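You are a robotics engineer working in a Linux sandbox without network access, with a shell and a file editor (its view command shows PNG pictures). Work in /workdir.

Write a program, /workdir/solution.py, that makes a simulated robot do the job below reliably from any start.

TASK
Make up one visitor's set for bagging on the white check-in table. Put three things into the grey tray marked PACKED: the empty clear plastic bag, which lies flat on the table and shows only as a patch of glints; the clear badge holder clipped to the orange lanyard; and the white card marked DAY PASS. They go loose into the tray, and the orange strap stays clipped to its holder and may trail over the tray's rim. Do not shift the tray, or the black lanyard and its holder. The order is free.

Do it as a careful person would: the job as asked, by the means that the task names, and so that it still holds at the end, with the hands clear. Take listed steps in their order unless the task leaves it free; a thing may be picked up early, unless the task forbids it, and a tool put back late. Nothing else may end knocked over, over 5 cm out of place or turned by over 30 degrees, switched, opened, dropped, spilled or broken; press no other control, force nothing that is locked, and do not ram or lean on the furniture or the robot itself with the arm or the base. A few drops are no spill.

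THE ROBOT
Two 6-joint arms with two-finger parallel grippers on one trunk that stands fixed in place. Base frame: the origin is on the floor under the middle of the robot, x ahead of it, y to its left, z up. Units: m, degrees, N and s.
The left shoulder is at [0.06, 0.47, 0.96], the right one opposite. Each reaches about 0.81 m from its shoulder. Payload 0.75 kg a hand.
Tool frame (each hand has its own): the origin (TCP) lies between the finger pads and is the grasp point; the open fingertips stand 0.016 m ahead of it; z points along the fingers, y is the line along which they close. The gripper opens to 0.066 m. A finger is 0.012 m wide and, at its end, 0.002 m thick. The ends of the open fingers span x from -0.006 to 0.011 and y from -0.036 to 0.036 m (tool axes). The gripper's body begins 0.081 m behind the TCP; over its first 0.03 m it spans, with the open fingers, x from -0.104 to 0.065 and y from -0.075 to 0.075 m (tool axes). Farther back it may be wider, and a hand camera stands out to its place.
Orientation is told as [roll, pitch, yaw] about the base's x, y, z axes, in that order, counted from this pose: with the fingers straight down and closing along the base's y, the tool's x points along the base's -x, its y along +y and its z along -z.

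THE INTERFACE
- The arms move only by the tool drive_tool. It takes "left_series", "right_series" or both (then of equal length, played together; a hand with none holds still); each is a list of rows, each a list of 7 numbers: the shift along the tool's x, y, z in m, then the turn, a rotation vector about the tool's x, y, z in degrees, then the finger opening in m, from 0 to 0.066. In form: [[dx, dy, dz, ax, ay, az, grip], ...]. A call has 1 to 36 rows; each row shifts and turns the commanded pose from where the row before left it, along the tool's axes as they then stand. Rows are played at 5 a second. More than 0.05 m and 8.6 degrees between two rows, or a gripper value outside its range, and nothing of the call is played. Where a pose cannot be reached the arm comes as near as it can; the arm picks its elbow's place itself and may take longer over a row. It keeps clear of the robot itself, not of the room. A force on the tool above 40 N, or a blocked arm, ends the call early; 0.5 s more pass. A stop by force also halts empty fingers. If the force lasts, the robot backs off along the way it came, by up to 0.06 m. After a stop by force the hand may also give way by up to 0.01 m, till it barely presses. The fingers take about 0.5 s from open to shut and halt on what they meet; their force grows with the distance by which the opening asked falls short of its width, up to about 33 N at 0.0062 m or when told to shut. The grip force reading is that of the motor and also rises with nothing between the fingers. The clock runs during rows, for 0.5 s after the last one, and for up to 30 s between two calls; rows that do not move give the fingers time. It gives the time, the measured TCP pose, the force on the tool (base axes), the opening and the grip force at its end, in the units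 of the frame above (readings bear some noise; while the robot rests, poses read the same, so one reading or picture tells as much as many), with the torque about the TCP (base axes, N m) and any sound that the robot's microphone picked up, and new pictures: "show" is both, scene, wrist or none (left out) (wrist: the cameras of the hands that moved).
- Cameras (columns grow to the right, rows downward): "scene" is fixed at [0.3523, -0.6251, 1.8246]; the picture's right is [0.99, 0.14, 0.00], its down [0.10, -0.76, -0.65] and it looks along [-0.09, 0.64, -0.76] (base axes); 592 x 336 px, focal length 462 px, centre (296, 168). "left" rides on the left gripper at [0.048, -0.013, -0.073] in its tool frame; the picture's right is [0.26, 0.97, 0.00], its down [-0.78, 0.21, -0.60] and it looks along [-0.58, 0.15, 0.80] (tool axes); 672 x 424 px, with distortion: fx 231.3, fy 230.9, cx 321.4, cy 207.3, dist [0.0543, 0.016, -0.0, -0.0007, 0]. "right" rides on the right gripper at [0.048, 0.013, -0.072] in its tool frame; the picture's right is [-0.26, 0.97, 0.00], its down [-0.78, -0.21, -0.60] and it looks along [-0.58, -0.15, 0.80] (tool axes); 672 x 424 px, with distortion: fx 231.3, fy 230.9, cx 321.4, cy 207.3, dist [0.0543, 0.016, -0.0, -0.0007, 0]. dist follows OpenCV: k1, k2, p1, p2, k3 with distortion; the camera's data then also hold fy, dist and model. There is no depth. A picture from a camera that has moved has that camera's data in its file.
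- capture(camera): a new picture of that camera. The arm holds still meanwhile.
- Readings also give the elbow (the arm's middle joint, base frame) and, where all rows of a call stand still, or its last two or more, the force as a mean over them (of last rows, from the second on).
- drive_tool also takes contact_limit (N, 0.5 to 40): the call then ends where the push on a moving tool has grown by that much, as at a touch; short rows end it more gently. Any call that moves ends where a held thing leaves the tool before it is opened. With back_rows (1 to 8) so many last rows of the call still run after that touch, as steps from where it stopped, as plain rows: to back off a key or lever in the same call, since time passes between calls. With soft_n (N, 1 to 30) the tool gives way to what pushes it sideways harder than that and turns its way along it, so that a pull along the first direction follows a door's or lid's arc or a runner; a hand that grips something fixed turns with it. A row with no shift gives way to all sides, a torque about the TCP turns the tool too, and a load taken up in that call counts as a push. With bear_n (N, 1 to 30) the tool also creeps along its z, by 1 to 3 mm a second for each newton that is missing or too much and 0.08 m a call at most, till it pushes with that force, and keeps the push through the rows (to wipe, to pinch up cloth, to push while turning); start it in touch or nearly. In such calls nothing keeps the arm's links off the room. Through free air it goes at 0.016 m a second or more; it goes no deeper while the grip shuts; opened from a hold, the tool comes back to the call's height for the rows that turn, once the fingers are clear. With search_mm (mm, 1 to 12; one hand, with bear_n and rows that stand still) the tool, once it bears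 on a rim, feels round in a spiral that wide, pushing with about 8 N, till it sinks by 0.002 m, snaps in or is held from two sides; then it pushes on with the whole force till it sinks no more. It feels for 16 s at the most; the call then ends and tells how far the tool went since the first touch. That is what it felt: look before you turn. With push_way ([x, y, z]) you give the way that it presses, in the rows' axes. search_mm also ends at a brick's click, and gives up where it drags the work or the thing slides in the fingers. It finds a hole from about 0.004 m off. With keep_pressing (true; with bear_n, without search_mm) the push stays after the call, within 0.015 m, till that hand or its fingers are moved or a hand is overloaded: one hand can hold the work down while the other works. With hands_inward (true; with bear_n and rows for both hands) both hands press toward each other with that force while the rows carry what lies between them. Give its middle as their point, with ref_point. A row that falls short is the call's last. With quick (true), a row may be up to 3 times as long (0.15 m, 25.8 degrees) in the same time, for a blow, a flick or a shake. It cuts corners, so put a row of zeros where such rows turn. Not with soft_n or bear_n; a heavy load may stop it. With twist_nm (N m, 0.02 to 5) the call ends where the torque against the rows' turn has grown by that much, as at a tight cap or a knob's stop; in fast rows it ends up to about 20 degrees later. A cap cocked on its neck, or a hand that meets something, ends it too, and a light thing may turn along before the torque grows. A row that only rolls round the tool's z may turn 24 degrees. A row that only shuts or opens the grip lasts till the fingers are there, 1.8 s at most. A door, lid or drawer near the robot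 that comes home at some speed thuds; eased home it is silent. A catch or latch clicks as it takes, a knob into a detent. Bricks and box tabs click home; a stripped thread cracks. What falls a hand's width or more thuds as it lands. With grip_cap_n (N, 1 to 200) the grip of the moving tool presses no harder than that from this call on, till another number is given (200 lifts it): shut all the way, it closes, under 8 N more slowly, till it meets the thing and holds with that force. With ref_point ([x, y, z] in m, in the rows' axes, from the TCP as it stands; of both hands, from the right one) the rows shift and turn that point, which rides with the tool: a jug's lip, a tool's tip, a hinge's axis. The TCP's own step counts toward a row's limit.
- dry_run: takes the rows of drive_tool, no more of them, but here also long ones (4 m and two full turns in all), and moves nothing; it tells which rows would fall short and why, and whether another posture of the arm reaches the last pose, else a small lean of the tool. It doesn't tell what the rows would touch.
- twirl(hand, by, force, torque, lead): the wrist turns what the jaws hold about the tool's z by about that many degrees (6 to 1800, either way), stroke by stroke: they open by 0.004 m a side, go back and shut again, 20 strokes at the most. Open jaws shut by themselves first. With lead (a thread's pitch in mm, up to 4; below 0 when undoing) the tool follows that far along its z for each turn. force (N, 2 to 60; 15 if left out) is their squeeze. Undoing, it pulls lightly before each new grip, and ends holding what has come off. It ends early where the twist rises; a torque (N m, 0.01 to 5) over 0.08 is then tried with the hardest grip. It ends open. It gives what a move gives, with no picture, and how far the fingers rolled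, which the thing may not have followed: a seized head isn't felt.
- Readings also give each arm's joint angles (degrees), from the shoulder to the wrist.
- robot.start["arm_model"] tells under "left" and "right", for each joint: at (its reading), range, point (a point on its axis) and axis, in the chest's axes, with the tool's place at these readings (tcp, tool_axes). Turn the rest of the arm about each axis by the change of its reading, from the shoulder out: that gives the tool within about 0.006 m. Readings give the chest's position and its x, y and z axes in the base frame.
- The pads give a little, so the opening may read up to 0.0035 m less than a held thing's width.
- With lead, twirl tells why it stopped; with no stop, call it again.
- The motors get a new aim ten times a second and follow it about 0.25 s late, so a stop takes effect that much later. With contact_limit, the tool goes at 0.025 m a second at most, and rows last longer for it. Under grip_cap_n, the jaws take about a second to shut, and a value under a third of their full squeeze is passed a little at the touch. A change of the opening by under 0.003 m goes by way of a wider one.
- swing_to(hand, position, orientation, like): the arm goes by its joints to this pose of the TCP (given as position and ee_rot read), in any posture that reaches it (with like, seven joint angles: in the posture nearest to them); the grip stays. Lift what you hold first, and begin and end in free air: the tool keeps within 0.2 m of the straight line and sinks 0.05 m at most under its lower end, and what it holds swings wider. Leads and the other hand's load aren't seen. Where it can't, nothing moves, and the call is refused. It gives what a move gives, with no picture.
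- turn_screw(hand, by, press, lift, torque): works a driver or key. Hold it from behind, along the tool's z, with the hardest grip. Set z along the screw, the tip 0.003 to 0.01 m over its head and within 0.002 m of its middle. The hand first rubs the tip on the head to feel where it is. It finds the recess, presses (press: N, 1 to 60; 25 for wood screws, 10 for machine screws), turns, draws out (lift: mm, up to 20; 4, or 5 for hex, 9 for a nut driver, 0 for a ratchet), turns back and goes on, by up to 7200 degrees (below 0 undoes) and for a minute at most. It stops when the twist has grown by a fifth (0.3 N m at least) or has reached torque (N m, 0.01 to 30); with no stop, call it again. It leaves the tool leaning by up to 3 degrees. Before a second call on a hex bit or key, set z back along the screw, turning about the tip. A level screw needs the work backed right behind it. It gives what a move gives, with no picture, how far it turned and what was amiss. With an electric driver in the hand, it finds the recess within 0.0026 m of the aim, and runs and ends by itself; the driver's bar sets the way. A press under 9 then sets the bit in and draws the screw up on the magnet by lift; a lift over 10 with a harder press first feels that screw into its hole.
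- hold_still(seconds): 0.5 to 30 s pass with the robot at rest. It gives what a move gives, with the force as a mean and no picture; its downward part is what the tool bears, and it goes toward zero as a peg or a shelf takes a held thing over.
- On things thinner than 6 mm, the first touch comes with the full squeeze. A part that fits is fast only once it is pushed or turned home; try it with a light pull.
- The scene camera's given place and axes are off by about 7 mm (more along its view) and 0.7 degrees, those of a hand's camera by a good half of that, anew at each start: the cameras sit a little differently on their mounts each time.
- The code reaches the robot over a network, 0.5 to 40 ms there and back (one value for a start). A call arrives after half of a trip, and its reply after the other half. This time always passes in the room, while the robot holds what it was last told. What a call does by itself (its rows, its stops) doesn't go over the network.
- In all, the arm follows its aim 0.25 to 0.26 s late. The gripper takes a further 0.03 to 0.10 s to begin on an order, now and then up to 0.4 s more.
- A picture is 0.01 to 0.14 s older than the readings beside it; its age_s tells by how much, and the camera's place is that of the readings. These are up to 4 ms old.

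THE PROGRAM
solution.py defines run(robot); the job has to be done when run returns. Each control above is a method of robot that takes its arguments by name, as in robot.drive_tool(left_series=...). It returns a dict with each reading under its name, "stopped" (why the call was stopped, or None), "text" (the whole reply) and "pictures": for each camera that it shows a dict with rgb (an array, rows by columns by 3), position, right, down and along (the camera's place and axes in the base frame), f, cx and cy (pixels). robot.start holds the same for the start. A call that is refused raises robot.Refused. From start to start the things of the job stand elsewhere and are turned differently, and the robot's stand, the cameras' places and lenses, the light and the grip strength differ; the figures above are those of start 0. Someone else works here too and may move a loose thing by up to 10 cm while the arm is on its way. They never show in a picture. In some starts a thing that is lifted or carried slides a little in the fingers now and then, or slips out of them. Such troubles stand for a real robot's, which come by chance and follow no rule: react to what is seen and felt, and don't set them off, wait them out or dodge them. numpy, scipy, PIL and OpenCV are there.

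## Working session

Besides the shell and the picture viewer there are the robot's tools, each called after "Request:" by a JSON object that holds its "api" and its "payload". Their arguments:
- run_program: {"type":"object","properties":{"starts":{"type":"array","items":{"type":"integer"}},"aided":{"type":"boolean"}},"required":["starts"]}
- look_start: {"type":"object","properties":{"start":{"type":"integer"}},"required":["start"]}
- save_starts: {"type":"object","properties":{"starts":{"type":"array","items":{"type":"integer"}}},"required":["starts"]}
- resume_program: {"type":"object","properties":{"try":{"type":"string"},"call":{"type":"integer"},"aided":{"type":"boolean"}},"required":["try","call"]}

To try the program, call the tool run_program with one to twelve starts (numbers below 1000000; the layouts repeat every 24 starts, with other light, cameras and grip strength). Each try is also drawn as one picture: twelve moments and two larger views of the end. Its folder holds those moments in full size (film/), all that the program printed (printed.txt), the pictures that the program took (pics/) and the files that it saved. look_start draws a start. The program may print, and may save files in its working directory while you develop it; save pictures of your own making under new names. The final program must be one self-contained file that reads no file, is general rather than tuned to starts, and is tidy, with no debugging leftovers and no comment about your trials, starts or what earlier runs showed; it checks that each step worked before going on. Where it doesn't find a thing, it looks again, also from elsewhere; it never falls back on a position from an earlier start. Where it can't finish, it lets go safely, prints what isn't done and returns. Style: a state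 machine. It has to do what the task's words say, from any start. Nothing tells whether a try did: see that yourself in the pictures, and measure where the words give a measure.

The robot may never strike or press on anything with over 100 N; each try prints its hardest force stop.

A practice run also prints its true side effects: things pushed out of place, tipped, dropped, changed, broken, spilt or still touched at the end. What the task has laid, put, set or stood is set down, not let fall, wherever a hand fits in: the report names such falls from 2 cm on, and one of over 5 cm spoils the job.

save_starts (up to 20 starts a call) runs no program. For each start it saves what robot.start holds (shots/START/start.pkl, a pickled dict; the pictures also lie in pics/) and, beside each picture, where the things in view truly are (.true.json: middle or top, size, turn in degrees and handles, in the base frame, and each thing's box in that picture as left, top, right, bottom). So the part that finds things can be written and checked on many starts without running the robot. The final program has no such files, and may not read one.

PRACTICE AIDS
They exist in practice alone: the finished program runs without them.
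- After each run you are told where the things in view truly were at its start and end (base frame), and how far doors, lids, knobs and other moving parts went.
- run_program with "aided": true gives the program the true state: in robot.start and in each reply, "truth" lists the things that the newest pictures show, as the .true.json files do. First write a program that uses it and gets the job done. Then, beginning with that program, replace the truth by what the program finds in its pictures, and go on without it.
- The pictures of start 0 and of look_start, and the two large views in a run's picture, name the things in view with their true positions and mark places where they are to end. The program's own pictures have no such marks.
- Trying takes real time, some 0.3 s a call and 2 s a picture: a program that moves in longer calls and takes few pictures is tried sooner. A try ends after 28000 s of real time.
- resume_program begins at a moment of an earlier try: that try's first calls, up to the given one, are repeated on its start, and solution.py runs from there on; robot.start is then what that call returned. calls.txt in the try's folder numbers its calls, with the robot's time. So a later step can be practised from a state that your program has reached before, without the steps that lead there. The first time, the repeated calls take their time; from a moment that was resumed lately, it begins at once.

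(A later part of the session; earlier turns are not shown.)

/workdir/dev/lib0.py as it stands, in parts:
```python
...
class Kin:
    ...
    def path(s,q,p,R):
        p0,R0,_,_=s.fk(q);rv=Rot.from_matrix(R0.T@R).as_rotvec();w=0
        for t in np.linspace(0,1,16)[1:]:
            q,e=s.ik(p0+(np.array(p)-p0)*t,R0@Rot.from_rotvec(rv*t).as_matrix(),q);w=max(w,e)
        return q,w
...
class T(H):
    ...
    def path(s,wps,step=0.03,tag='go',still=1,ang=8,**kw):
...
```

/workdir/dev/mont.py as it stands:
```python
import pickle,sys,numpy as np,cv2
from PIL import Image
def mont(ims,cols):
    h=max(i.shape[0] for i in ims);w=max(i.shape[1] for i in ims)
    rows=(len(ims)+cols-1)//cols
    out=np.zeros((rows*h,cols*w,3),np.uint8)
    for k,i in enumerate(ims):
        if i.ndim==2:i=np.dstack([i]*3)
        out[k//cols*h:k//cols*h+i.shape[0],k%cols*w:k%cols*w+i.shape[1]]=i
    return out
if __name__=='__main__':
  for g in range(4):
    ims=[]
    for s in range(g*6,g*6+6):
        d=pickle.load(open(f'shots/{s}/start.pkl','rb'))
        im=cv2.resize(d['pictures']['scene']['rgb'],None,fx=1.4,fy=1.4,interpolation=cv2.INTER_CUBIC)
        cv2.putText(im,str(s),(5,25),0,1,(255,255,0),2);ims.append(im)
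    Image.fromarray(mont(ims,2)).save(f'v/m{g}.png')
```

```bash
cd /workdir && python dev/lg.py 014 1 | grep -v snap | sed -E 's/ edge [0-9.]+ [-0-9.]+ h [0-9.]+ \[[^]]*\]//' | cut -c1-230; cat > dev/ends.py <<'E'
"""last hand picture of each start of a run"""
import sys,glob;sys.path.insert(0,'/workdir/dev')
from mont import mont
from PIL import Image
import numpy as np,cv2
ims=[]
for d in sorted(glob.glob(f'/workdir/runs/{sys.argv[1]}_*')):
    f=sorted(glob.glob(d+'/film/*.png' if sys.argv[3:] else d+'/pics/*.png'))[-1]
    im=np.array(Image.open(f).convert('RGB'));im=(255*(im/255)**.8).astype(np.uint8);im=cv2.resize(im,None,fx=float(sys.argv[2]),fy=float(sys.argv[2]),interpolation=cv2.INTER_AREA);cv2.putText(im,d.split('/')[-1],(4,14),0,.5,(255,255,0),1);ims.append(im)
Image.fromarray(mont(ims,2 if len(ims)<5 else 3)).save('/workdir/v/a.png')
E
python dev/ends.py 014 0.9
```

```text
=== 014_start1
0 start <SURV> |1sc |2l |3ri f1.00/30 f1.00/30 e0.69/92 T0.54 t1.00/55 C1.0 c1.00/80 H0.4 h0.92/35 <CHOO> <SEAR> |4sc C1.0 c1.00/80
INSPECT card [-13 1 -1] tray [-13 -2 1] |6l t1.00/32 |8l t0.88/39 |11l C0.94 c1.00/78s7.7 |13l c1.00/52 e1.00/47
SLIDE card [2 8 -1] tray [8 8 -1] |19l
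INSPECT card [45 -53 1] tray [7 8 -1] |22l C0.98 c1.00/80s11.8u1297
INSPECT card [4 -1 0] tray [8 1 0] |24l C0.93 c1.00/80 e1.00/18
SLIDE card [3 -2 0] tray [7 0 0] |30l c1.00/41
INSPECT card [5 -1 1] tray [7 0 0] |35l C0.95 c1.00/80 |37l c1.00/76 e1.00/20
PINCH_FLAT card [5 -2 0] tray [8 -1 0] |39l t1.00/33 c0.97/76
LAY_FLAT card [3 -5 0] tray [7 0 0]
INSPECT bag [17 -4 1] tray [7 -1 0] |58l B73
PINCH_BAG bag [6 3 -3] tray [7 -1 0]
LAY_BAG bag [26 -3 -3] tray [7 -1 0] <CONF> |74l t0.97/38 B36 <CHOO> <SEAR> |75sc H0.41 h1.00/40
INSPECT holder [0 5 -1] tray [7 -1 0] |78ri t1.00/40 |80ri t0.98/45 |83ri H0.59 h0.98/50 e1.00/47
PINCH_FLAT holder [5 1 0] tray [8 0 0] |85ri t1.00/40 h0.98/44u6
LAY_FLAT holder [1 -2 -1] tray [5 -2 0]
FINISH holder [-62 -302 -23] tray [5 -2 0]
cpu 6.624658003 
 The day pass ok;The plastic bag ok;The orange lanyard's badge holder ok;
=== 014_start10
0 start <SURV> |1sc |2l |3ri f0.97/29 f1.00/30 e0.79/105 T0.51 t1.00/54 C0.98 c1.00/80 H0.51 h1.00/44 <CHOO> <SEAR> |4sc C0.98 c1.00/80
INSPECT card [-4 -7 0] tray [-1 -7 1] |6l t1.00/19 |8l t1.00/33 |11l C0.96 c1.00/80 e1.00/28
SLIDE card [2 -15 0] tray [-5 -18 2] |18l c1.00/33
INSPECT card [2 -11 2] tray [-7 -14 2] |23l C0.93 c1.00/79 e1.00/34
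PINCH_FLAT card [-1 -10 1] tray [-7 -13 2] |25l t1.00/19 c1.00/71
LAY_FLAT card [-2 -9 0] tray [-2 -8 1]
INSPECT bag [0 -1 -4] tray [1 -7 0] |44l B61
PINCH_BAG bag [2 1 -2] tray [1 -7 0]
LAY_BAG bag [22 -8 -2] tray [-1 -8 0] <CONF> |60l t0.88/24 B38 <CHOO> <SEAR> |61sc H0.51 h1.00/44
INSPECT holder [0 -4 0] tray [-1 -8 0] |64ri t1.00/40u5 |66ri t1.00/29 |69ri H0.59 h0.96/52 t0.84/16 e1.00/25
PINCH_FLAT holder [2 -3 0] tray [2 -5 0] |71ri t1.00/24 h1.00/52
LAY_FLAT holder [2 -1 0] tray [3 -4 0]
FINISH holder [-86 -250 -22] tray [3 -4 1]
cpu 5.653835073 
 The day pass ok;The plastic bag ok;The orange lanyard's badge holder ok;
=== 014_start19
0 start <SURV> |1sc |2l |3ri f0.97/29 f0.93/30 e0.96/129 T0.84 t0.84/67 C0.98 c1.00/80 H0.54 h1.00/44 <CHOO> <SEAR> |4sc C0.98 c1.00/80
INSPECT card [4 -6 0] tray [19 -6 -1] |6l t1.00/37 |8l t1.00/45 |11l C0.98 c1.00/80s6.8 |13l c0.99/67 e1.00/65
SLIDE card [1 -9 0] tray [1 -11 1] |19l
INSPECT card [0 -9 0] tray [0 -11 0] |22l C1.0 c1.00/80 |24l c1.00/68 e1.00/65
SLIDE card [1 -9 0] tray [1 -11 1] |30l c0.91/21
INSPECT card [0 -6 0] tray [0 -9 1] |35l C0.98 c1.00/80 e1.00/49
PINCH_FLAT card [-1 -8 0] tray [0 -9 1] |37l t1.00/32 c1.00/70u5
LAY_FLAT card [-3 -6 0] tray [0 -8 1]
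INSPECT bag [6 -8 2] tray [-1 -8 0] |56l B81 t1.00/20
PINCH_BAG bag [3 -4 3] tray [0 -7 0]
LAY_BAG bag [26 -18 3] tray [0 -7 0] <CONF> |72l t0.87/33 B49 <CHOO> <SEAR> |73sc H0.55 h1.00/44
INSPECT holder [-1 -4 0] tray [0 -6 0] |76ri t0.98/45 |78ri t1.00/42 |81ri H0.57 h1.00/53 t1.00/24 e1.00/52
PINCH_FLAT holder [6 -1 1] tray [5 -1 1] |83ri t1.00/36 h0.95/42u8
LAY_FLAT holder [3 -7 0] tray [2 -4 0]
FINISH holder [-207 -230 -7] tray [2 -4 0]
cpu 6.772577757 
 The day pass ok;The plastic bag ok;The orange lanyard's badge holder ok;
=== 014_start9
0 start <SURV> |1sc |2l |3ri f0.97/30s5.1 f1.00/30 e0.79/105 T0.64 t1.00/56 C0.97 c1.00/80 H0.4 h1.00/31 <CHOO> <SEAR> |4sc C0.97 c0.99/79
INSPECT card [17 -21 -1] tray [11 -16 0] |6l t0.98/41 |8l t0.96/43 |11l C0.83 c1.00/70 e1.00/22
SLIDE card [6 -6 -1] tray [2 -9 -1] |17l c0.96/27
INSPECT card [6 -4 0] tray [3 -9 0] |22l C0.92 c1.00/78 e1.00/18
PINCH_FLAT card [5 -5 0] tray [2 -9 0] |24l t1.00/40 c1.00/71u16
LAY_FLAT card [0 -2 -1] tray [0 -5 0]
INSPECT bag [0 -12 -23] tray [1 -5 1] |43l B78
PINCH_BAG bag [3 3 4] tray [1 -5 1]
LAY_BAG bag [35 -11 4] tray [1 -6 1] <CONF> |59l t0.85/36u6 B27 <CHOO> <SEAR> |60sc H0.41 h1.00/33
INSPECT holder [1 -5 -1] tray [1 -6 1] |63ri t0.98/41 |65ri t1.00/45 |68ri H0.59 h0.98/54 t1.00/42 e1.00/51
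PINCH_FLAT holder [6 1 0] tray [4 -2 2] |70ri t1.00/34 h1.00/53u7
LAY_FLAT holder [4 -2 0] tray [4 -2 1]
FINISH holder [-116 -239 9] tray [5 0 1]
cpu 6.49140804 
 The day pass ok;The plastic bag ok;The orange lanyard's badge holder ok;
```

View /workdir/v/a.png

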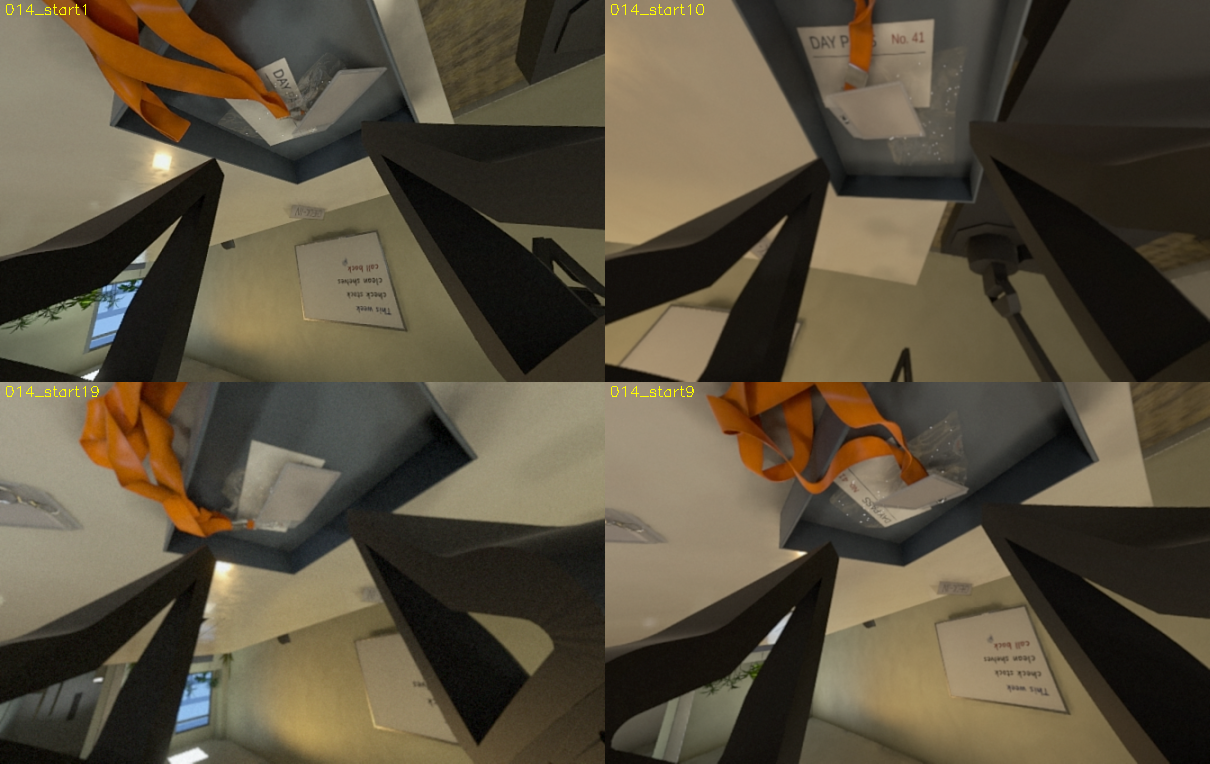

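```bash
cd /workdir; ls; wc -l src/*.py; ls dev; ls -d runs/* 2>/dev/null | tail; cat dev/build.py
```

```text
dev
pics
runs
shots
solution.py
src
start0
v
  215 src/p1.py
  388 src/p2.py
  118 src/p3.py
  220 src/p4.py
  411 src/p5.py
 1352 total
build.py
camerr.py
e1.py
e2.py
e3.py
e4.py
e5.py
ed.py
ends.py
fing.py
fing2.py
fit1.py
fit2.py
hook.py
k1.py
lag.py
lg.py
lib0.py
med_left.npy
med_right.npy
mont.py
mp.py
pl.py
plate.py
rp.py
sh.py
t1.py
t2.py
t3.py
t4.py
tr.py
runs/011_start9
runs/012_start9
runs/013_start1
runs/013_start22
runs/013_start6
runs/013_start9
runs/014_start1
runs/014_start10
runs/014_start19
runs/014_start9
import sys,re
src=''.join(open(f'/workdir/src/p{i}.py').read() for i in range(1,6))
mode=sys.argv[1] if len(sys.argv)>1 else 'dev'
if mode=='final': src=re.sub(r'^ *trace\(.*\n','',src,flags=re.M)
else: src+=open('/workdir/dev/hook.py').read().replace('SNAP',str(mode=='snap'))+'\n'.join(sys.argv[2:])+'\n'
compile(src,'solution.py','exec');open('/workdir/solution.py','w').write(src);print(mode,src.count('\n'),'lines')
```

```bash
cd /workdir; cat src/p1.py src/p2.py
```

```text
"""Pack a visitor's set: day pass, plastic bag and badge holder go into the grey tray.

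The card and the holder are pinched where they overhang the table's edge, and are slid there
first if need be. The bag is pinched up from above. Every picture refines one joint estimate
of the things' places and of the errors of the arms and the cameras.
"""
import enum
import itertools
from collections import namedtuple

import cv2
import numpy as np

HANDS = ("left", "right")
UP = np.array([0.0, 0.0, 1.0])
DEG = np.pi / 180

# The things, in metres.
SIZES = {"card": (0.127, 0.076), "holder": (0.104, 0.072), "bag": (0.147, 0.100),
         "tray": (0.260, 0.200)}
THICKNESS = {"card": 0.0004, "holder": 0.003}
HANG = {"card": 0.0, "holder": 0.065}
TABLE_HEIGHT = 0.94
TRAY_HEIGHT = 0.05
TRAY_FLOOR = 0.003

# The gripper, in its tool frame. Finger points count y outward from the finger's inner face.
FULLY_OPEN = 0.066
TIP = 0.016
BODY_BOXES = [((-0.04, 0.04), (-0.078, 0.078), (-0.13, -0.081)),
              ((-0.14, 0.0), (-0.03, 0.03), (-0.14, -0.081)),
              ((0.03, 0.068), (-0.03, 0.03), (-0.11, -0.068))]
FINGER_EDGES = np.array([[[0.0115, 0.0165, -0.0095], [0.006, 0.003, 0.016]],
                         [[0.006, 0.001, 0.016], [-0.006, 0.001, 0.016]],
                         [[-0.006, 0.001, 0.016], [-0.009, 0.001, -0.0095]]])
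FINGER_HULL = np.array([[0.006, 0.0, 0.016], [-0.006, 0.0, 0.016], [0.006, 0.003, 0.016],
                        [-0.006, 0.003, 0.016], [0.017, 0.03, -0.035], [-0.014, 0.03, -0.035],
                        [0.031, 0.004, -0.06], [0.031, 0.02, -0.06], [-0.018, 0.0, -0.06],
                        [-0.022, 0.0, -0.081], [-0.022, 0.04, -0.081]])


# ---------------------------------------------------------------- geometry

def rotation(vector):
    return cv2.Rodrigues(np.asarray(vector, float))[0]


def rotation_vector(matrix):
    return cv2.Rodrigues(np.ascontiguousarray(matrix))[0].ravel()


def pose(position, axes):
    """The 4 x 4 matrix of a frame."""
    frame = np.eye(4)
    frame[:3, :3], frame[:3, 3] = axes, position
    return frame


def inverse(frame):
    return pose(-frame[:3, :3].T @ frame[:3, 3], frame[:3, :3].T)


def apply(frame, points):
    return np.asarray(points, float) @ frame[:3, :3].T + frame[:3, 3]


def shifted(frame, shift):
    return pose(frame[:3, 3] + shift, frame[:3, :3])


def blend(start, end, part):
    turn = rotation_vector(start[:3, :3].T @ end[:3, :3])
    return pose(start[:3, 3] + part * (end[:3, 3] - start[:3, 3]),
                start[:3, :3] @ rotation(part * turn))


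def lattice(box, count):
    """Points spread through a box, so many along each of its ranges."""
    return np.array(list(itertools.product(*(np.linspace(*span, count) for span in box))))


def heading(angle):
    return np.array([np.cos(angle), np.sin(angle), 0.0])


def bearing(vector):
    return np.arctan2(vector[1], vector[0])


def wrapped(angle, period=2 * np.pi):
    return (angle + period / 2) % period - period / 2


def downward(yaw, lean=0.0, toward=0.0):
    """Tool axes with the fingers down, turned by yaw, then leaning in the direction toward."""
    return rotation(lean * heading(toward - np.pi / 2)) @ rotation(yaw * UP) @ np.diag([-1.0, 1, -1])


def edgewise(direction, dip, side):
    """Tool axes with one finger above the other, pointing in a direction and down by dip; the
    camera is to the left for side 1, to the right for -1."""
    z = np.cos(dip) * heading(direction) - np.sin(dip) * UP
    x = side * heading(direction + np.pi / 2)
    return np.column_stack([x, np.cross(z, x), z])


def sighting(point, axes, gap):
    """The pose that has a point in the camera's view, that far beyond the open fingers."""
    return pose(point - axes @ [-0.01, 0, gap], axes)


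class Rectangle(namedtuple("Rectangle", "centre yaw size")):
    """A level rectangle; size is along and across yaw."""

    @property
    def frame(self):
        return pose(self.centre, rotation(self.yaw * UP))

    def corners(self):
        signs = np.array([[1, -1, 0], [1, 1, 0], [-1, 1, 0], [-1, -1, 0]])
        return apply(self.frame, signs * [self.size[0] / 2, self.size[1] / 2, 0])

    def surface(self, count=15):
        return apply(self.frame, lattice([(-0.5, 0.5)] * 2, count) * self.size @ np.eye(2, 3))

    def middle_points(self, count, share):
        """Points spread over that share of length and width, the most central first."""
        return self.centre + share * np.array(sorted(self.surface(count) - self.centre, key=np.linalg.norm))

    def moved(self, shift):
        return self._replace(centre=self.centre + shift)

    def distance(self, points):
        """How far points lie outside, seen from above; negative inside."""
        over = np.abs(apply(inverse(self.frame), points)[..., :2]) - np.array(self.size) / 2
        return np.linalg.norm(np.maximum(over, 0), axis=-1) + np.minimum(over.max(axis=-1), 0)


class Kinematics:
    """The six moving joints of one arm."""

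    JOINTS = [0, 1, 3, 4, 5, 6]

    def __init__(self, start, hand):
        model = start["arm_model"][hand]
        chest = np.array(start["chest position"])
        self.at = np.array(model["at"])[self.JOINTS] * DEG
        self.points = np.array(model["point"])[self.JOINTS] + chest
        self.axes = np.array(model["axis"])[self.JOINTS]
        self.home = pose(model["tcp"] + chest, rotation(rotation_vector(
            np.array(model["tool_axes"]).T @ downward(0))) @ downward(0))
        self.shoulder = self.points[1]
        self.wrist = apply(inverse(self.home), self.points[4])

    def chain(self, joints):
        """The tool's pose, and a point and the axis of every joint."""
        turn, shift, points, axes = np.eye(3), np.zeros(3), [], []
        for point, axis, angle in zip(self.points, self.axes, joints - self.at):
            points.append(turn @ point + shift)
            axes.append(turn @ axis)
            turn = turn @ rotation(axis * angle)
            shift = points[-1] - turn @ point
        return pose(shift, turn) @ self.home, np.array(points), np.array(axes)

    def steepness(self, tool):
        """How steeply the upper arm rises when the tool has this pose."""
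        upper, fore = np.linalg.norm(np.diff(self.points[[1, 2, 4]], axis=0), axis=1)
        span = apply(tool, self.wrist) - self.shoulder
        length = np.linalg.norm(span)
        cosine = (upper ** 2 + length ** 2 - fore ** 2) / (2 * upper * length)
        return np.arcsin(span[2] / length) + np.arccos(min(cosine, 1))

    def raised(self, tool, rate):
        """The tool's pose with the shoulder raised by rate for each metre of reach."""
        outward = heading(bearing(apply(tool, self.wrist) - self.shoulder))
        turn = rotation(rate * (outward @ (tool[:3, 3] - self.shoulder)) * np.cross(outward, UP))
        return pose(self.shoulder - turn @ self.shoulder, turn) @ tool

    def solve(self, target, joints):
        """The joint angles near the given ones that reach target, or None."""
        for _ in range(40):
            tool, points, axes = self.chain(joints)
            error = np.r_[apply(target, self.wrist) - points[4],
                          0.2 * rotation_vector(target[:3, :3] @ tool[:3, :3].T)]
            if np.linalg.norm(error) < 2e-4:
                return joints
            slope = np.vstack([np.cross(axes, points[4] - points).T, 0.2 * axes.T])
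            step = np.linalg.solve(slope.T @ slope + 2e-5 * np.eye(6), slope.T @ error)
            joints = joints + step * min(1.0, 0.3 / np.abs(step).max())
        return None


Reading = namedtuple("Reading", "tool joints width squeeze")


def read_arm(reply, hand):
    roll, pitch, yaw = np.array(reply[hand + "_ee_rot"]) * DEG
    axes = rotation(yaw * UP) @ rotation([0, pitch, 0]) @ rotation([roll, 0, 0]) @ downward(0)
    return Reading(pose(reply[hand + "_position"], axes),
                   np.array(reply[hand + "_joint angles"])[Kinematics.JOINTS] * DEG,
                   reply[hand + "_width"], reply[hand + "_grasp_force"])


def on_finger(points, side, width):
    """Finger points in the tool frame, for the finger on that side (1 or -1) of the opening."""
    return (points + [0, width / 2, 0]) * [1, side, 1]


BODY_POINTS = np.vstack([lattice(box, 11) for box in BODY_BOXES])
FINGER_POINTS = np.vstack([np.linspace(a, b, 8) for a, b in itertools.combinations(FINGER_HULL, 2)])


def hand_points(width):
    """Points all over the gripper, in the tool frame."""
    return np.vstack([BODY_POINTS, on_finger(FINGER_POINTS, 1, width), on_finger(FINGER_POINTS, -1, width)])

# ---------------------------------------------------------------- pictures

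def blurred(image, sigma):
    return cv2.GaussianBlur(image.astype(np.float32), (0, 0), sigma)


def disc(radius):
    return cv2.getStructuringElement(cv2.MORPH_ELLIPSE, (2 * radius + 1, 2 * radius + 1))


def grown(mask, radius):
    return cv2.dilate(mask.astype(np.uint8), disc(radius)) > 0


def sample(image, pixels):
    """The image's values at a grid of pixel places; zero outside it."""
    return cv2.remap(image.astype(np.float32), pixels.astype(np.float32), None, cv2.INTER_LINEAR)


class Shot:
    """A picture, the readings beside it, and the feature images drawn from it."""

    def __init__(self, name, picture, readings):
        self.name, self.readings = name, dict(readings)
        self.read_camera = pose(picture["position"], np.column_stack(
            [picture["right"], picture["down"], picture["along"]]))
        self.focal = np.array([picture["f"], picture.get("fy", picture["f"])])
        self.middle = np.array([picture["cx"], picture["cy"]])
        self.distortion = picture.get("dist", np.zeros(5))
        self.rgb = np.asarray(picture["rgb"], np.float32)
        red, green, blue = np.moveaxis(blurred(self.rgb, 0.8) + 6, 2, 0)
        self.grey = (red + green + blue) / 3
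        self.light = np.log(self.grey)
        dimness = np.maximum(np.percentile(self.light, 85) - 0.4 - self.light, 0)
        self.pale_violet = blurred(np.log(blue / green), 0.8) - 0.3 * dimness
        self.orange = (red > 2.4 * blue) & (red > 1.4 * green) & (red > 70)
        self.clear = np.ones(red.shape, bool)

    def project(self, camera, points):
        local = apply(inverse(camera), points)
        x, y = np.moveaxis(np.clip(local[..., :2] / np.maximum(local[..., 2:], 1e-4), -4, 4), -1, 0)
        k1, k2, p1, p2, k3 = self.distortion
        r2 = x * x + y * y
        scale = 1 + r2 * (k1 + r2 * (k2 + r2 * k3))
        bent = np.stack([x * scale + 2 * p1 * x * y + p2 * (r2 + 2 * x * x),
                         y * scale + p1 * (r2 + 2 * y * y) + 2 * p2 * x * y], axis=-1)
        return bent * self.focal + self.middle

    def on_level(self, camera, pixels, height):
        """Where the downward rays through these pixels meet the level at that height."""
        if not len(pixels):
            return np.zeros((0, 3))
        flat = cv2.undistortPoints(((pixels - self.middle) / self.focal)[:, None], np.eye(3),
                                   np.array(self.distortion, float))[:, 0]
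        rays = np.column_stack([flat, np.ones(len(flat))]) @ camera[:3, :3].T
        rays = rays[rays[:, 2] < -0.05]
        return camera[:3, 3] + rays * (height - camera[2, 3]) / rays[:, 2:]

    def covered(self, camera, points):
        """The pixels that the hull of these points covers."""
        mask = np.zeros(self.clear.shape, np.uint8)
        ahead = points[apply(inverse(camera), points)[:, 2] > 0.005]
        if len(ahead):
            cv2.fillConvexPoly(mask, cv2.convexHull(self.project(camera, ahead).astype(np.int32)), 1)
        return mask > 0


class Plan:
    """A square piece of a picture redrawn as seen from straight above; columns are x, rows y."""

    def __init__(self, shot, camera, centre, radius, cell):
        self.centre, self.cell, self.half = np.asarray(centre, float), cell, int(radius / cell)
        steps = np.arange(-self.half, self.half + 1) * cell
        x, y = np.meshgrid(steps, steps)
        self.points = np.dstack([x, y, np.zeros_like(x)]) + self.centre
        self.pixels = shot.project(camera, self.points)
        self.seen = self.of(shot.clear) > 0.99

    def of(self, image):
        return sample(image, self.pixels)

    def turned_steps(self, feature, usable, yaws):
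        """For each yaw: the feature's steps along and across it and where they count, in a
        plan turned by that yaw."""
        image = blurred(self.of(feature), 0.7)
        kernel = np.array([[-1, 0, 0, 0, 1]], np.float32)
        layers = np.dstack([cv2.filter2D(image, -1, kernel), cv2.filter2D(image, -1, kernel.T),
                            ~grown(~usable, 3)]).astype(np.float32)
        for yaw in yaws:
            matrix = cv2.getRotationMatrix2D((self.half, self.half), yaw / DEG, 1)
            dx, dy, counts = cv2.split(cv2.warpAffine(layers, matrix, image.shape))
            cos, sin = np.float32([np.cos(yaw), np.sin(yaw)])
            yield yaw, cos * dx + sin * dy, cos * dy - sin * dx, counts

    def place(self, yaw, column, row):
        """The base-frame point of a cell of the plan turned by yaw."""
        return self.centre + rotation(yaw * UP) @ [column - self.half, row - self.half, 0] * self.cell

    def rectangles(self, feature, usable, size_at, contrast, slack):
        """Rectangles whose inside is higher in the feature, as (score, rectangle), best first.

        A side that shows counts for a rectangle, one that should show and doesn't counts
        against it, and a hidden one is left out. A full outline scores 1.
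        """
        found, reach = [], 2 * round(slack / self.cell) + 1
        for yaw, along, across, counts in self.turned_steps(feature, usable, np.arange(0, 180, 4) * DEG):
            size = size_at(yaw)
            length, width = (round(side / self.cell / 2) for side in size)
            total = 0
            for axis, step, other, offset, span in ((1, along, across, length, width),
                                                    (0, across, along, width, length)):
                side_shape = (1, 2 * span + 1) if axis else (2 * span + 1, 1)
                slack_shape = (1, reach) if axis else (reach, 1)
                for sign in (1, -1):
                    vote = (np.clip((sign * step - np.abs(other)) / contrast, 0, 1) - 0.35) * counts
                    side = cv2.boxFilter(vote, -1, side_shape, normalize=False, borderType=cv2.BORDER_CONSTANT)
                    side = 0.9 * cv2.dilate(side, np.ones(slack_shape, np.uint8)) + 0.1 * side
                    total = total + np.roll(side, sign * offset, axis)
            inner = total[width:-width, length:-length]
            _, best, _, (column, row) = cv2.minMaxLoc(inner)
            centre = self.place(yaw, column + length, row + width)
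            found.append((best / (2.6 * (length + width)), Rectangle(centre, yaw, size)))
        return sorted(found, key=lambda item: -item[0])


# ---------------------------------------------------------------- the estimate

class World:
    """A Kalman filter over the places of the table, tray, card and holder, the cameras' seats
    on their mounts and the offsets of the arms' joints, fed with outlines found in pictures."""

    MOUNT = [0.004] * 3 + [0.4 * DEG] * 3
    OFFSETS = np.array([1.2, 0.6, 0.7, 3.0, 2.0, 3.5]) * DEG
    LOOSE = [0.1, 0.1, 0.5]
    SPREADS = {"scene": [0.007, 0.007, 0.012] + [0.7 * DEG] * 3, "left": MOUNT, "right": MOUNT,
               "left joints": OFFSETS, "right joints": OFFSETS, "height": [0.005],
               "edge": [0.1, 0.5], "tray": LOOSE, "card": LOOSE, "holder": LOOSE}
    CONTRAST = {"fingers": 0.35, "edge": 0.15, "tray": 0.15, "card": 0.025, "holder": 0.025}

    def __init__(self, start):
        self.kinematics = {hand: Kinematics(start, hand) for hand in HANDS}
        ends = np.cumsum([len(spread) for spread in self.SPREADS.values()])
        self.slot = {name: np.arange(end - len(spread), end)
                     for (name, spread), end in zip(self.SPREADS.items(), ends)}
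        self.state = np.zeros(ends[-1])
        self.covariance = np.diag(np.concatenate(list(self.SPREADS.values())) ** 2)
        self.state[self.slot["height"]] = TABLE_HEIGHT
        self.placed = set()

    def part(self, name, state=None):
        return (self.state if state is None else state)[self.slot[name]]

    @property
    def height(self):
        return self.part("height")[0]

    def table(self, state=None):
        """The table's frame: on its near edge, x pointing onto the table."""
        x, yaw = self.part("edge", state)
        return pose([x, 0, self.part("height", state)[0]], rotation(yaw * UP))

    def inset(self, points):
        """How far points lie inside the table's near edge."""
        return apply(inverse(self.table()), points)[..., 0]

    def thing(self, name, state=None):
        x, y, yaw = self.part(name, state)
        return Rectangle(np.array([x, y, self.part("height", state)[0]]), yaw, SIZES[name])

    def tray_clearance(self, points):
        """How near the points come to the tray's walls."""
        above = np.maximum(points[:, 2] - self.height - TRAY_HEIGHT, 0)
        return np.hypot(self.thing("tray").distance(points), above).min()

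    def clearance(self, points):
        """How near the points come to the table or the tray."""
        above = np.maximum(points[:, 2] - self.height, 0)
        return min(np.hypot(np.minimum(self.inset(points), 0), above).min(), self.tray_clearance(points))

    def correction(self, hand, joints, state=None):
        """What turns a read pose of the hand into its true pose."""
        chain = self.kinematics[hand].chain
        return chain(joints + self.part(hand + " joints", state))[0] @ inverse(chain(joints)[0])

    def tool(self, hand, reading, state=None):
        return self.correction(hand, reading.joints, state) @ reading.tool

    def camera(self, shot, state=None):
        seat = self.part(shot.name, state)
        camera = shot.read_camera @ pose(seat[:3], rotation(seat[3:]))
        if shot.name in HANDS:
            return self.correction(shot.name, shot.readings[shot.name].joints, state) @ camera
        return camera

    def plan(self, shot, centre, radius, cell, above=0.0):
        return Plan(shot, self.camera(shot), [centre[0], centre[1], self.height + above], radius, cell)

    def mask_robot(self, shot):
        """Mark the parts of a picture that the robot itself hides."""
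        hulls = []
        for hand in HANDS if shot.name == "scene" else [shot.name]:
            reading = shot.readings[hand]
            tool = self.tool(hand, reading)
            hulls += [apply(tool, on_finger(FINGER_HULL, side, reading.width)) for side in (1, -1)]
            if shot.name == "scene":
                hulls += [apply(tool, lattice(box, 2)) for box in BODY_BOXES]
                links = self.kinematics[hand].chain(reading.joints)[1][[1, 2, 4, 5]]
                padding = lattice([(-0.03, 0.03)] * 3, 2)
                hulls += [np.vstack([near + padding, far + padding]) for near, far in zip(links, links[1:])]
        camera = self.camera(shot)
        shot.clear = ~grown(np.any([shot.covered(camera, hull) for hull in hulls], axis=0), 5)

    def tray_mask(self, shot):
        length, width = SIZES["tray"]
        box = lattice([(-length / 2, length / 2), (-width / 2, width / 2), (0, TRAY_HEIGHT)], 6)
        return shot.covered(self.camera(shot), apply(self.thing("tray").frame, box))

    def outline(self, name, shot, viewpoint, state):
        """The lines of an outline as seen from viewpoint, each with the higher side on its left."""
        if name == "fingers":
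            reading = shot.readings[shot.name]
            lines = [on_finger(FINGER_EDGES, side, reading.width)[:, ::-side] for side in (1, -1)]
            return apply(self.tool(shot.name, reading, state), np.vstack(lines))
        if name == "edge":
            ends = np.array([[0, y, 0] for y in np.linspace(0.6, -0.45, 8)])
            return apply(self.table(state), np.stack([ends[:-1], ends[1:]], axis=1))
        corners = self.thing(name, state).corners()
        lines = np.stack([corners, np.roll(corners, -1, axis=0)], axis=1)
        if name == "tray":
            hidden_foot = np.cross(lines[:, 1] - lines[:, 0], viewpoint - lines[:, 0])[:, 2] > 0
            lines[hidden_foot] += TRAY_HEIGHT * UP
            return lines[:, ::-1]
        return lines + (0.002 * UP if name == "holder" else 0)

    @staticmethod
    def slope(function, state, columns):
        """The function's value and its derivative by the given columns of the state."""
        value = function(state)
        slope = np.zeros((len(value), len(state)))
        for column in columns:
            nudged = state.copy()
            nudged[column] += 1e-5
            slope[:, column] = (function(nudged) - value) / 1e-5
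        return value, slope

    def fuse(self, misfit, columns, mean, covariance, state, tolerance):
        """Combine a prior with misfits given in standard deviations; those far beyond the
        tolerance count little. Returns the state, its covariance and the cost."""
        information = np.linalg.inv(covariance)
        for _ in range(2):
            value, slope = self.slope(misfit, state, columns)
            step = np.zeros(len(state))
            for scale in (8, 4, 2, 1, 1, 1):
                weighted = slope.T / (1 + ((value + slope @ step) / (scale * tolerance)) ** 2) ** 2
                posterior = np.linalg.inv(information + weighted @ slope)
                step = posterior @ (information @ (mean - state) - weighted @ value)
            state = state + step
        squares = misfit(state) ** 2
        cost = (state - mean) @ information @ (state - mean) + np.sum(squares / (1 + squares / tolerance ** 2))
        return state, (posterior + posterior.T) / 2, cost

    def released(self, name, values):
        """State and covariance with all that is known of one thing replaced by a rough guess."""
        state, covariance, slot = self.state.copy(), self.covariance.copy(), self.slot[name]
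        state[slot] = values
        covariance[slot, :] = covariance[:, slot] = 0
        covariance[slot, slot] = np.array(self.SPREADS[name]) ** 2
        return state, covariance

    def forget(self, name):
        self.state, self.covariance = self.released(name, self.part(name))
        self.placed.discard(name)

    def loosen(self, hand):
        """Allow for the joints' offsets changing a little with the posture."""
        slot = self.slot[hand + " joints"]
        self.covariance[slot, slot] += (0.05 * self.OFFSETS) ** 2

    def follow(self, shot, name, guess=None, slack=0.01):
        """Fit an outline to the picture, from a fresh guess of its place or else from where it
        is believed to be. Tells whether most of the outline in view was found, and in a
        believable place; only then does the estimate change."""
        mean, covariance = self.state, self.covariance
        if name != "fingers":
            mean, covariance = self.released(name, self.part(name) if guess is None else guess)
        viewpoint = self.camera(shot)[:3, 3]
        columns = np.concatenate([self.slot[part] for part in (shot.name, shot.name + " joints", "height", name)
                                  if part in self.slot])
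        parts = np.linspace(0.08, 0.92, 5 if name == "fingers" else 20)[:, None]

        def points(state, ahead=0.0):
            lines = self.outline(name, shot, viewpoint, state)[:, None]
            return (lines[:, :, 0] + (parts + ahead) * (lines[:, :, 1] - lines[:, :, 0])).reshape(-1, 3)

        def pixels(state, ahead=0.0):
            return shot.project(self.camera(shot, state), points(state, ahead))

        def tangents(state):
            ahead = pixels(state, 0.01) - pixels(state)
            return ahead / (np.linalg.norm(ahead, axis=1, keepdims=True) + 1e-9)

        per_metre = shot.focal[0] / np.linalg.norm(points(mean) - viewpoint, axis=1)
        noise = np.hypot(1.2, 0.0012 * per_metre)
        reach = slack * per_metre
        if guess is None:
            left = tangents(mean) @ [[0, -1], [1, 0]]
            slope = self.slope(lambda state: np.sum(pixels(state) * left, axis=1), mean, columns)[1]
            reach += 3 * np.sqrt(np.sum(slope @ self.covariance * slope, axis=1))
        usable = self.stands_out(name, points(mean), viewpoint)
        among_shadows = (name == "tray") & (points(mean)[:, 2] < self.height + TRAY_HEIGHT / 2)
        doubt = np.where(among_shadows | (shot.name == "scene"), 0.06 * per_metre, noise)
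        state = mean
        for narrowing in (1.0, 0.4, 0.1):
            radius = np.minimum(narrowing * reach + 2 * noise, 55)
            spots, left, in_view, found = self.seek(shot, name, pixels(state), tangents(state), radius)
            in_view &= usable
            found &= in_view
            if found.sum() < 15:
                return False

            def misfit(state, spots=spots, left=left, found=found):
                return (np.sum((pixels(state) - spots) * left, axis=1) / doubt)[found]

            state, posterior, cost = self.fuse(misfit, columns, mean, covariance, state, 1.8 + 2 * narrowing)
        share = np.sum(np.abs(misfit(state)) < 1.5) / in_view.sum()
        surprise = (state - mean) @ np.linalg.solve(covariance, state - mean)
        trace("follow", name, shot, share, spots[found], pixels(state)[in_view], pixels(mean)[in_view])
        trace("surprise", name, surprise)
        if share < 0.6 or surprise > 30:
            return False
        if name in self.placed:
            before = self.state.copy()
            yaw = self.slot[name][-1]
            before[yaw] = state[yaw] + wrapped(before[yaw] - state[yaw], np.pi)
            unmoved = self.fuse(misfit, columns, before, self.covariance, state, 2.0)
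            trace("unmoved", unmoved[2] - cost)
            if unmoved[2] < cost + 20:
                state, posterior, _ = unmoved
            elif guess is None and (share < 0.85 or found.sum() < 25):
                return False
        self.state, self.covariance = state, posterior
        self.placed |= {name} & self.slot.keys()
        return True

    def stands_out(self, name, points, viewpoint):
        """Which points of an outline are neither covered nor lost against what lies behind."""
        if name == "edge":
            sight_at_rim = points + (viewpoint - points) * TRAY_HEIGHT / max(viewpoint[2] - self.height, 0.06)
            gaps = [self.thing(other).distance(points) for other in ("tray", "card", "holder")]
            return np.min([*gaps, self.thing("tray").distance(sight_at_rim)], axis=0) > 0.02
        if name == "tray":
            rays = points - viewpoint
            behind = viewpoint + rays * ((self.height - viewpoint[2]) / np.minimum(rays[:, 2:], -1e-3))
            return (self.inset(behind) > 0.012) & (np.linalg.norm(behind - points, axis=1) < 0.25)
        return np.ones(len(points), bool)

    def seek(self, shot, name, pixels, tangents, radius):
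        """Search across a line, at each of its pixels, for the step that marks it."""
        left = tangents @ [[0, -1], [1, 0]]
        offsets = np.arange(-58, 58.1, 0.5)
        across = pixels[:, None] + offsets[:, None] * left[:, None]
        feature = np.exp(shot.pale_violet) if name == "holder" else shot.grey
        profile = np.mean([sample(feature, across + shift * tangents[:, None]) for shift in range(-3, 4)], axis=0)
        clear = np.ones_like(shot.clear) if name == "fingers" else shot.clear
        free = sample(~grown(shot.orange, 3) & np.pad(clear[4:-4, 4:-4], 4), across) > 0.99
        offsets, free = offsets[3:-3], free[:, 6:] & free[:, :-6]
        high, low = profile[:, 6:], profile[:, :-6]
        step = (high - low) * free
        peaks = (step >= np.roll(step, 1, axis=1)) & (step >= np.roll(step, -1, axis=1))
        peaks &= np.roll(free, 1, axis=1) & np.roll(free, -1, axis=1) & (np.abs(offsets) <= radius[:, None])
        peaks &= step > self.CONTRAST[name] * low
        unlike_shadow = {"edge": high ** 4, "tray": 1 / (low + 1)}.get(name, 1)
        merit = step * peaks * unlike_shadow * (1 - 0.4 * (offsets / radius[:, None]) ** 2)
        spots = pixels + offsets[merit.argmax(axis=1), None] * left
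        return spots, left, free[:, len(offsets) // 2], peaks.any(axis=1)

    def touched(self, hand, reading, above):
        """Learn from the fingertips resting that far above the table."""
        tips = np.vstack([on_finger(FINGER_HULL[:2], side, reading.width) for side in (1, -1)])

        def misfit(state):
            lowest = apply(self.tool(hand, reading, state), tips)[:, 2].min()
            return (lowest - above - self.part("height", state)) / 0.001

        columns = np.r_[self.slot[hand + " joints"], self.slot["height"]]
        self.state, self.covariance, _ = self.fuse(misfit, columns, self.state, self.covariance, self.state, 4)
```

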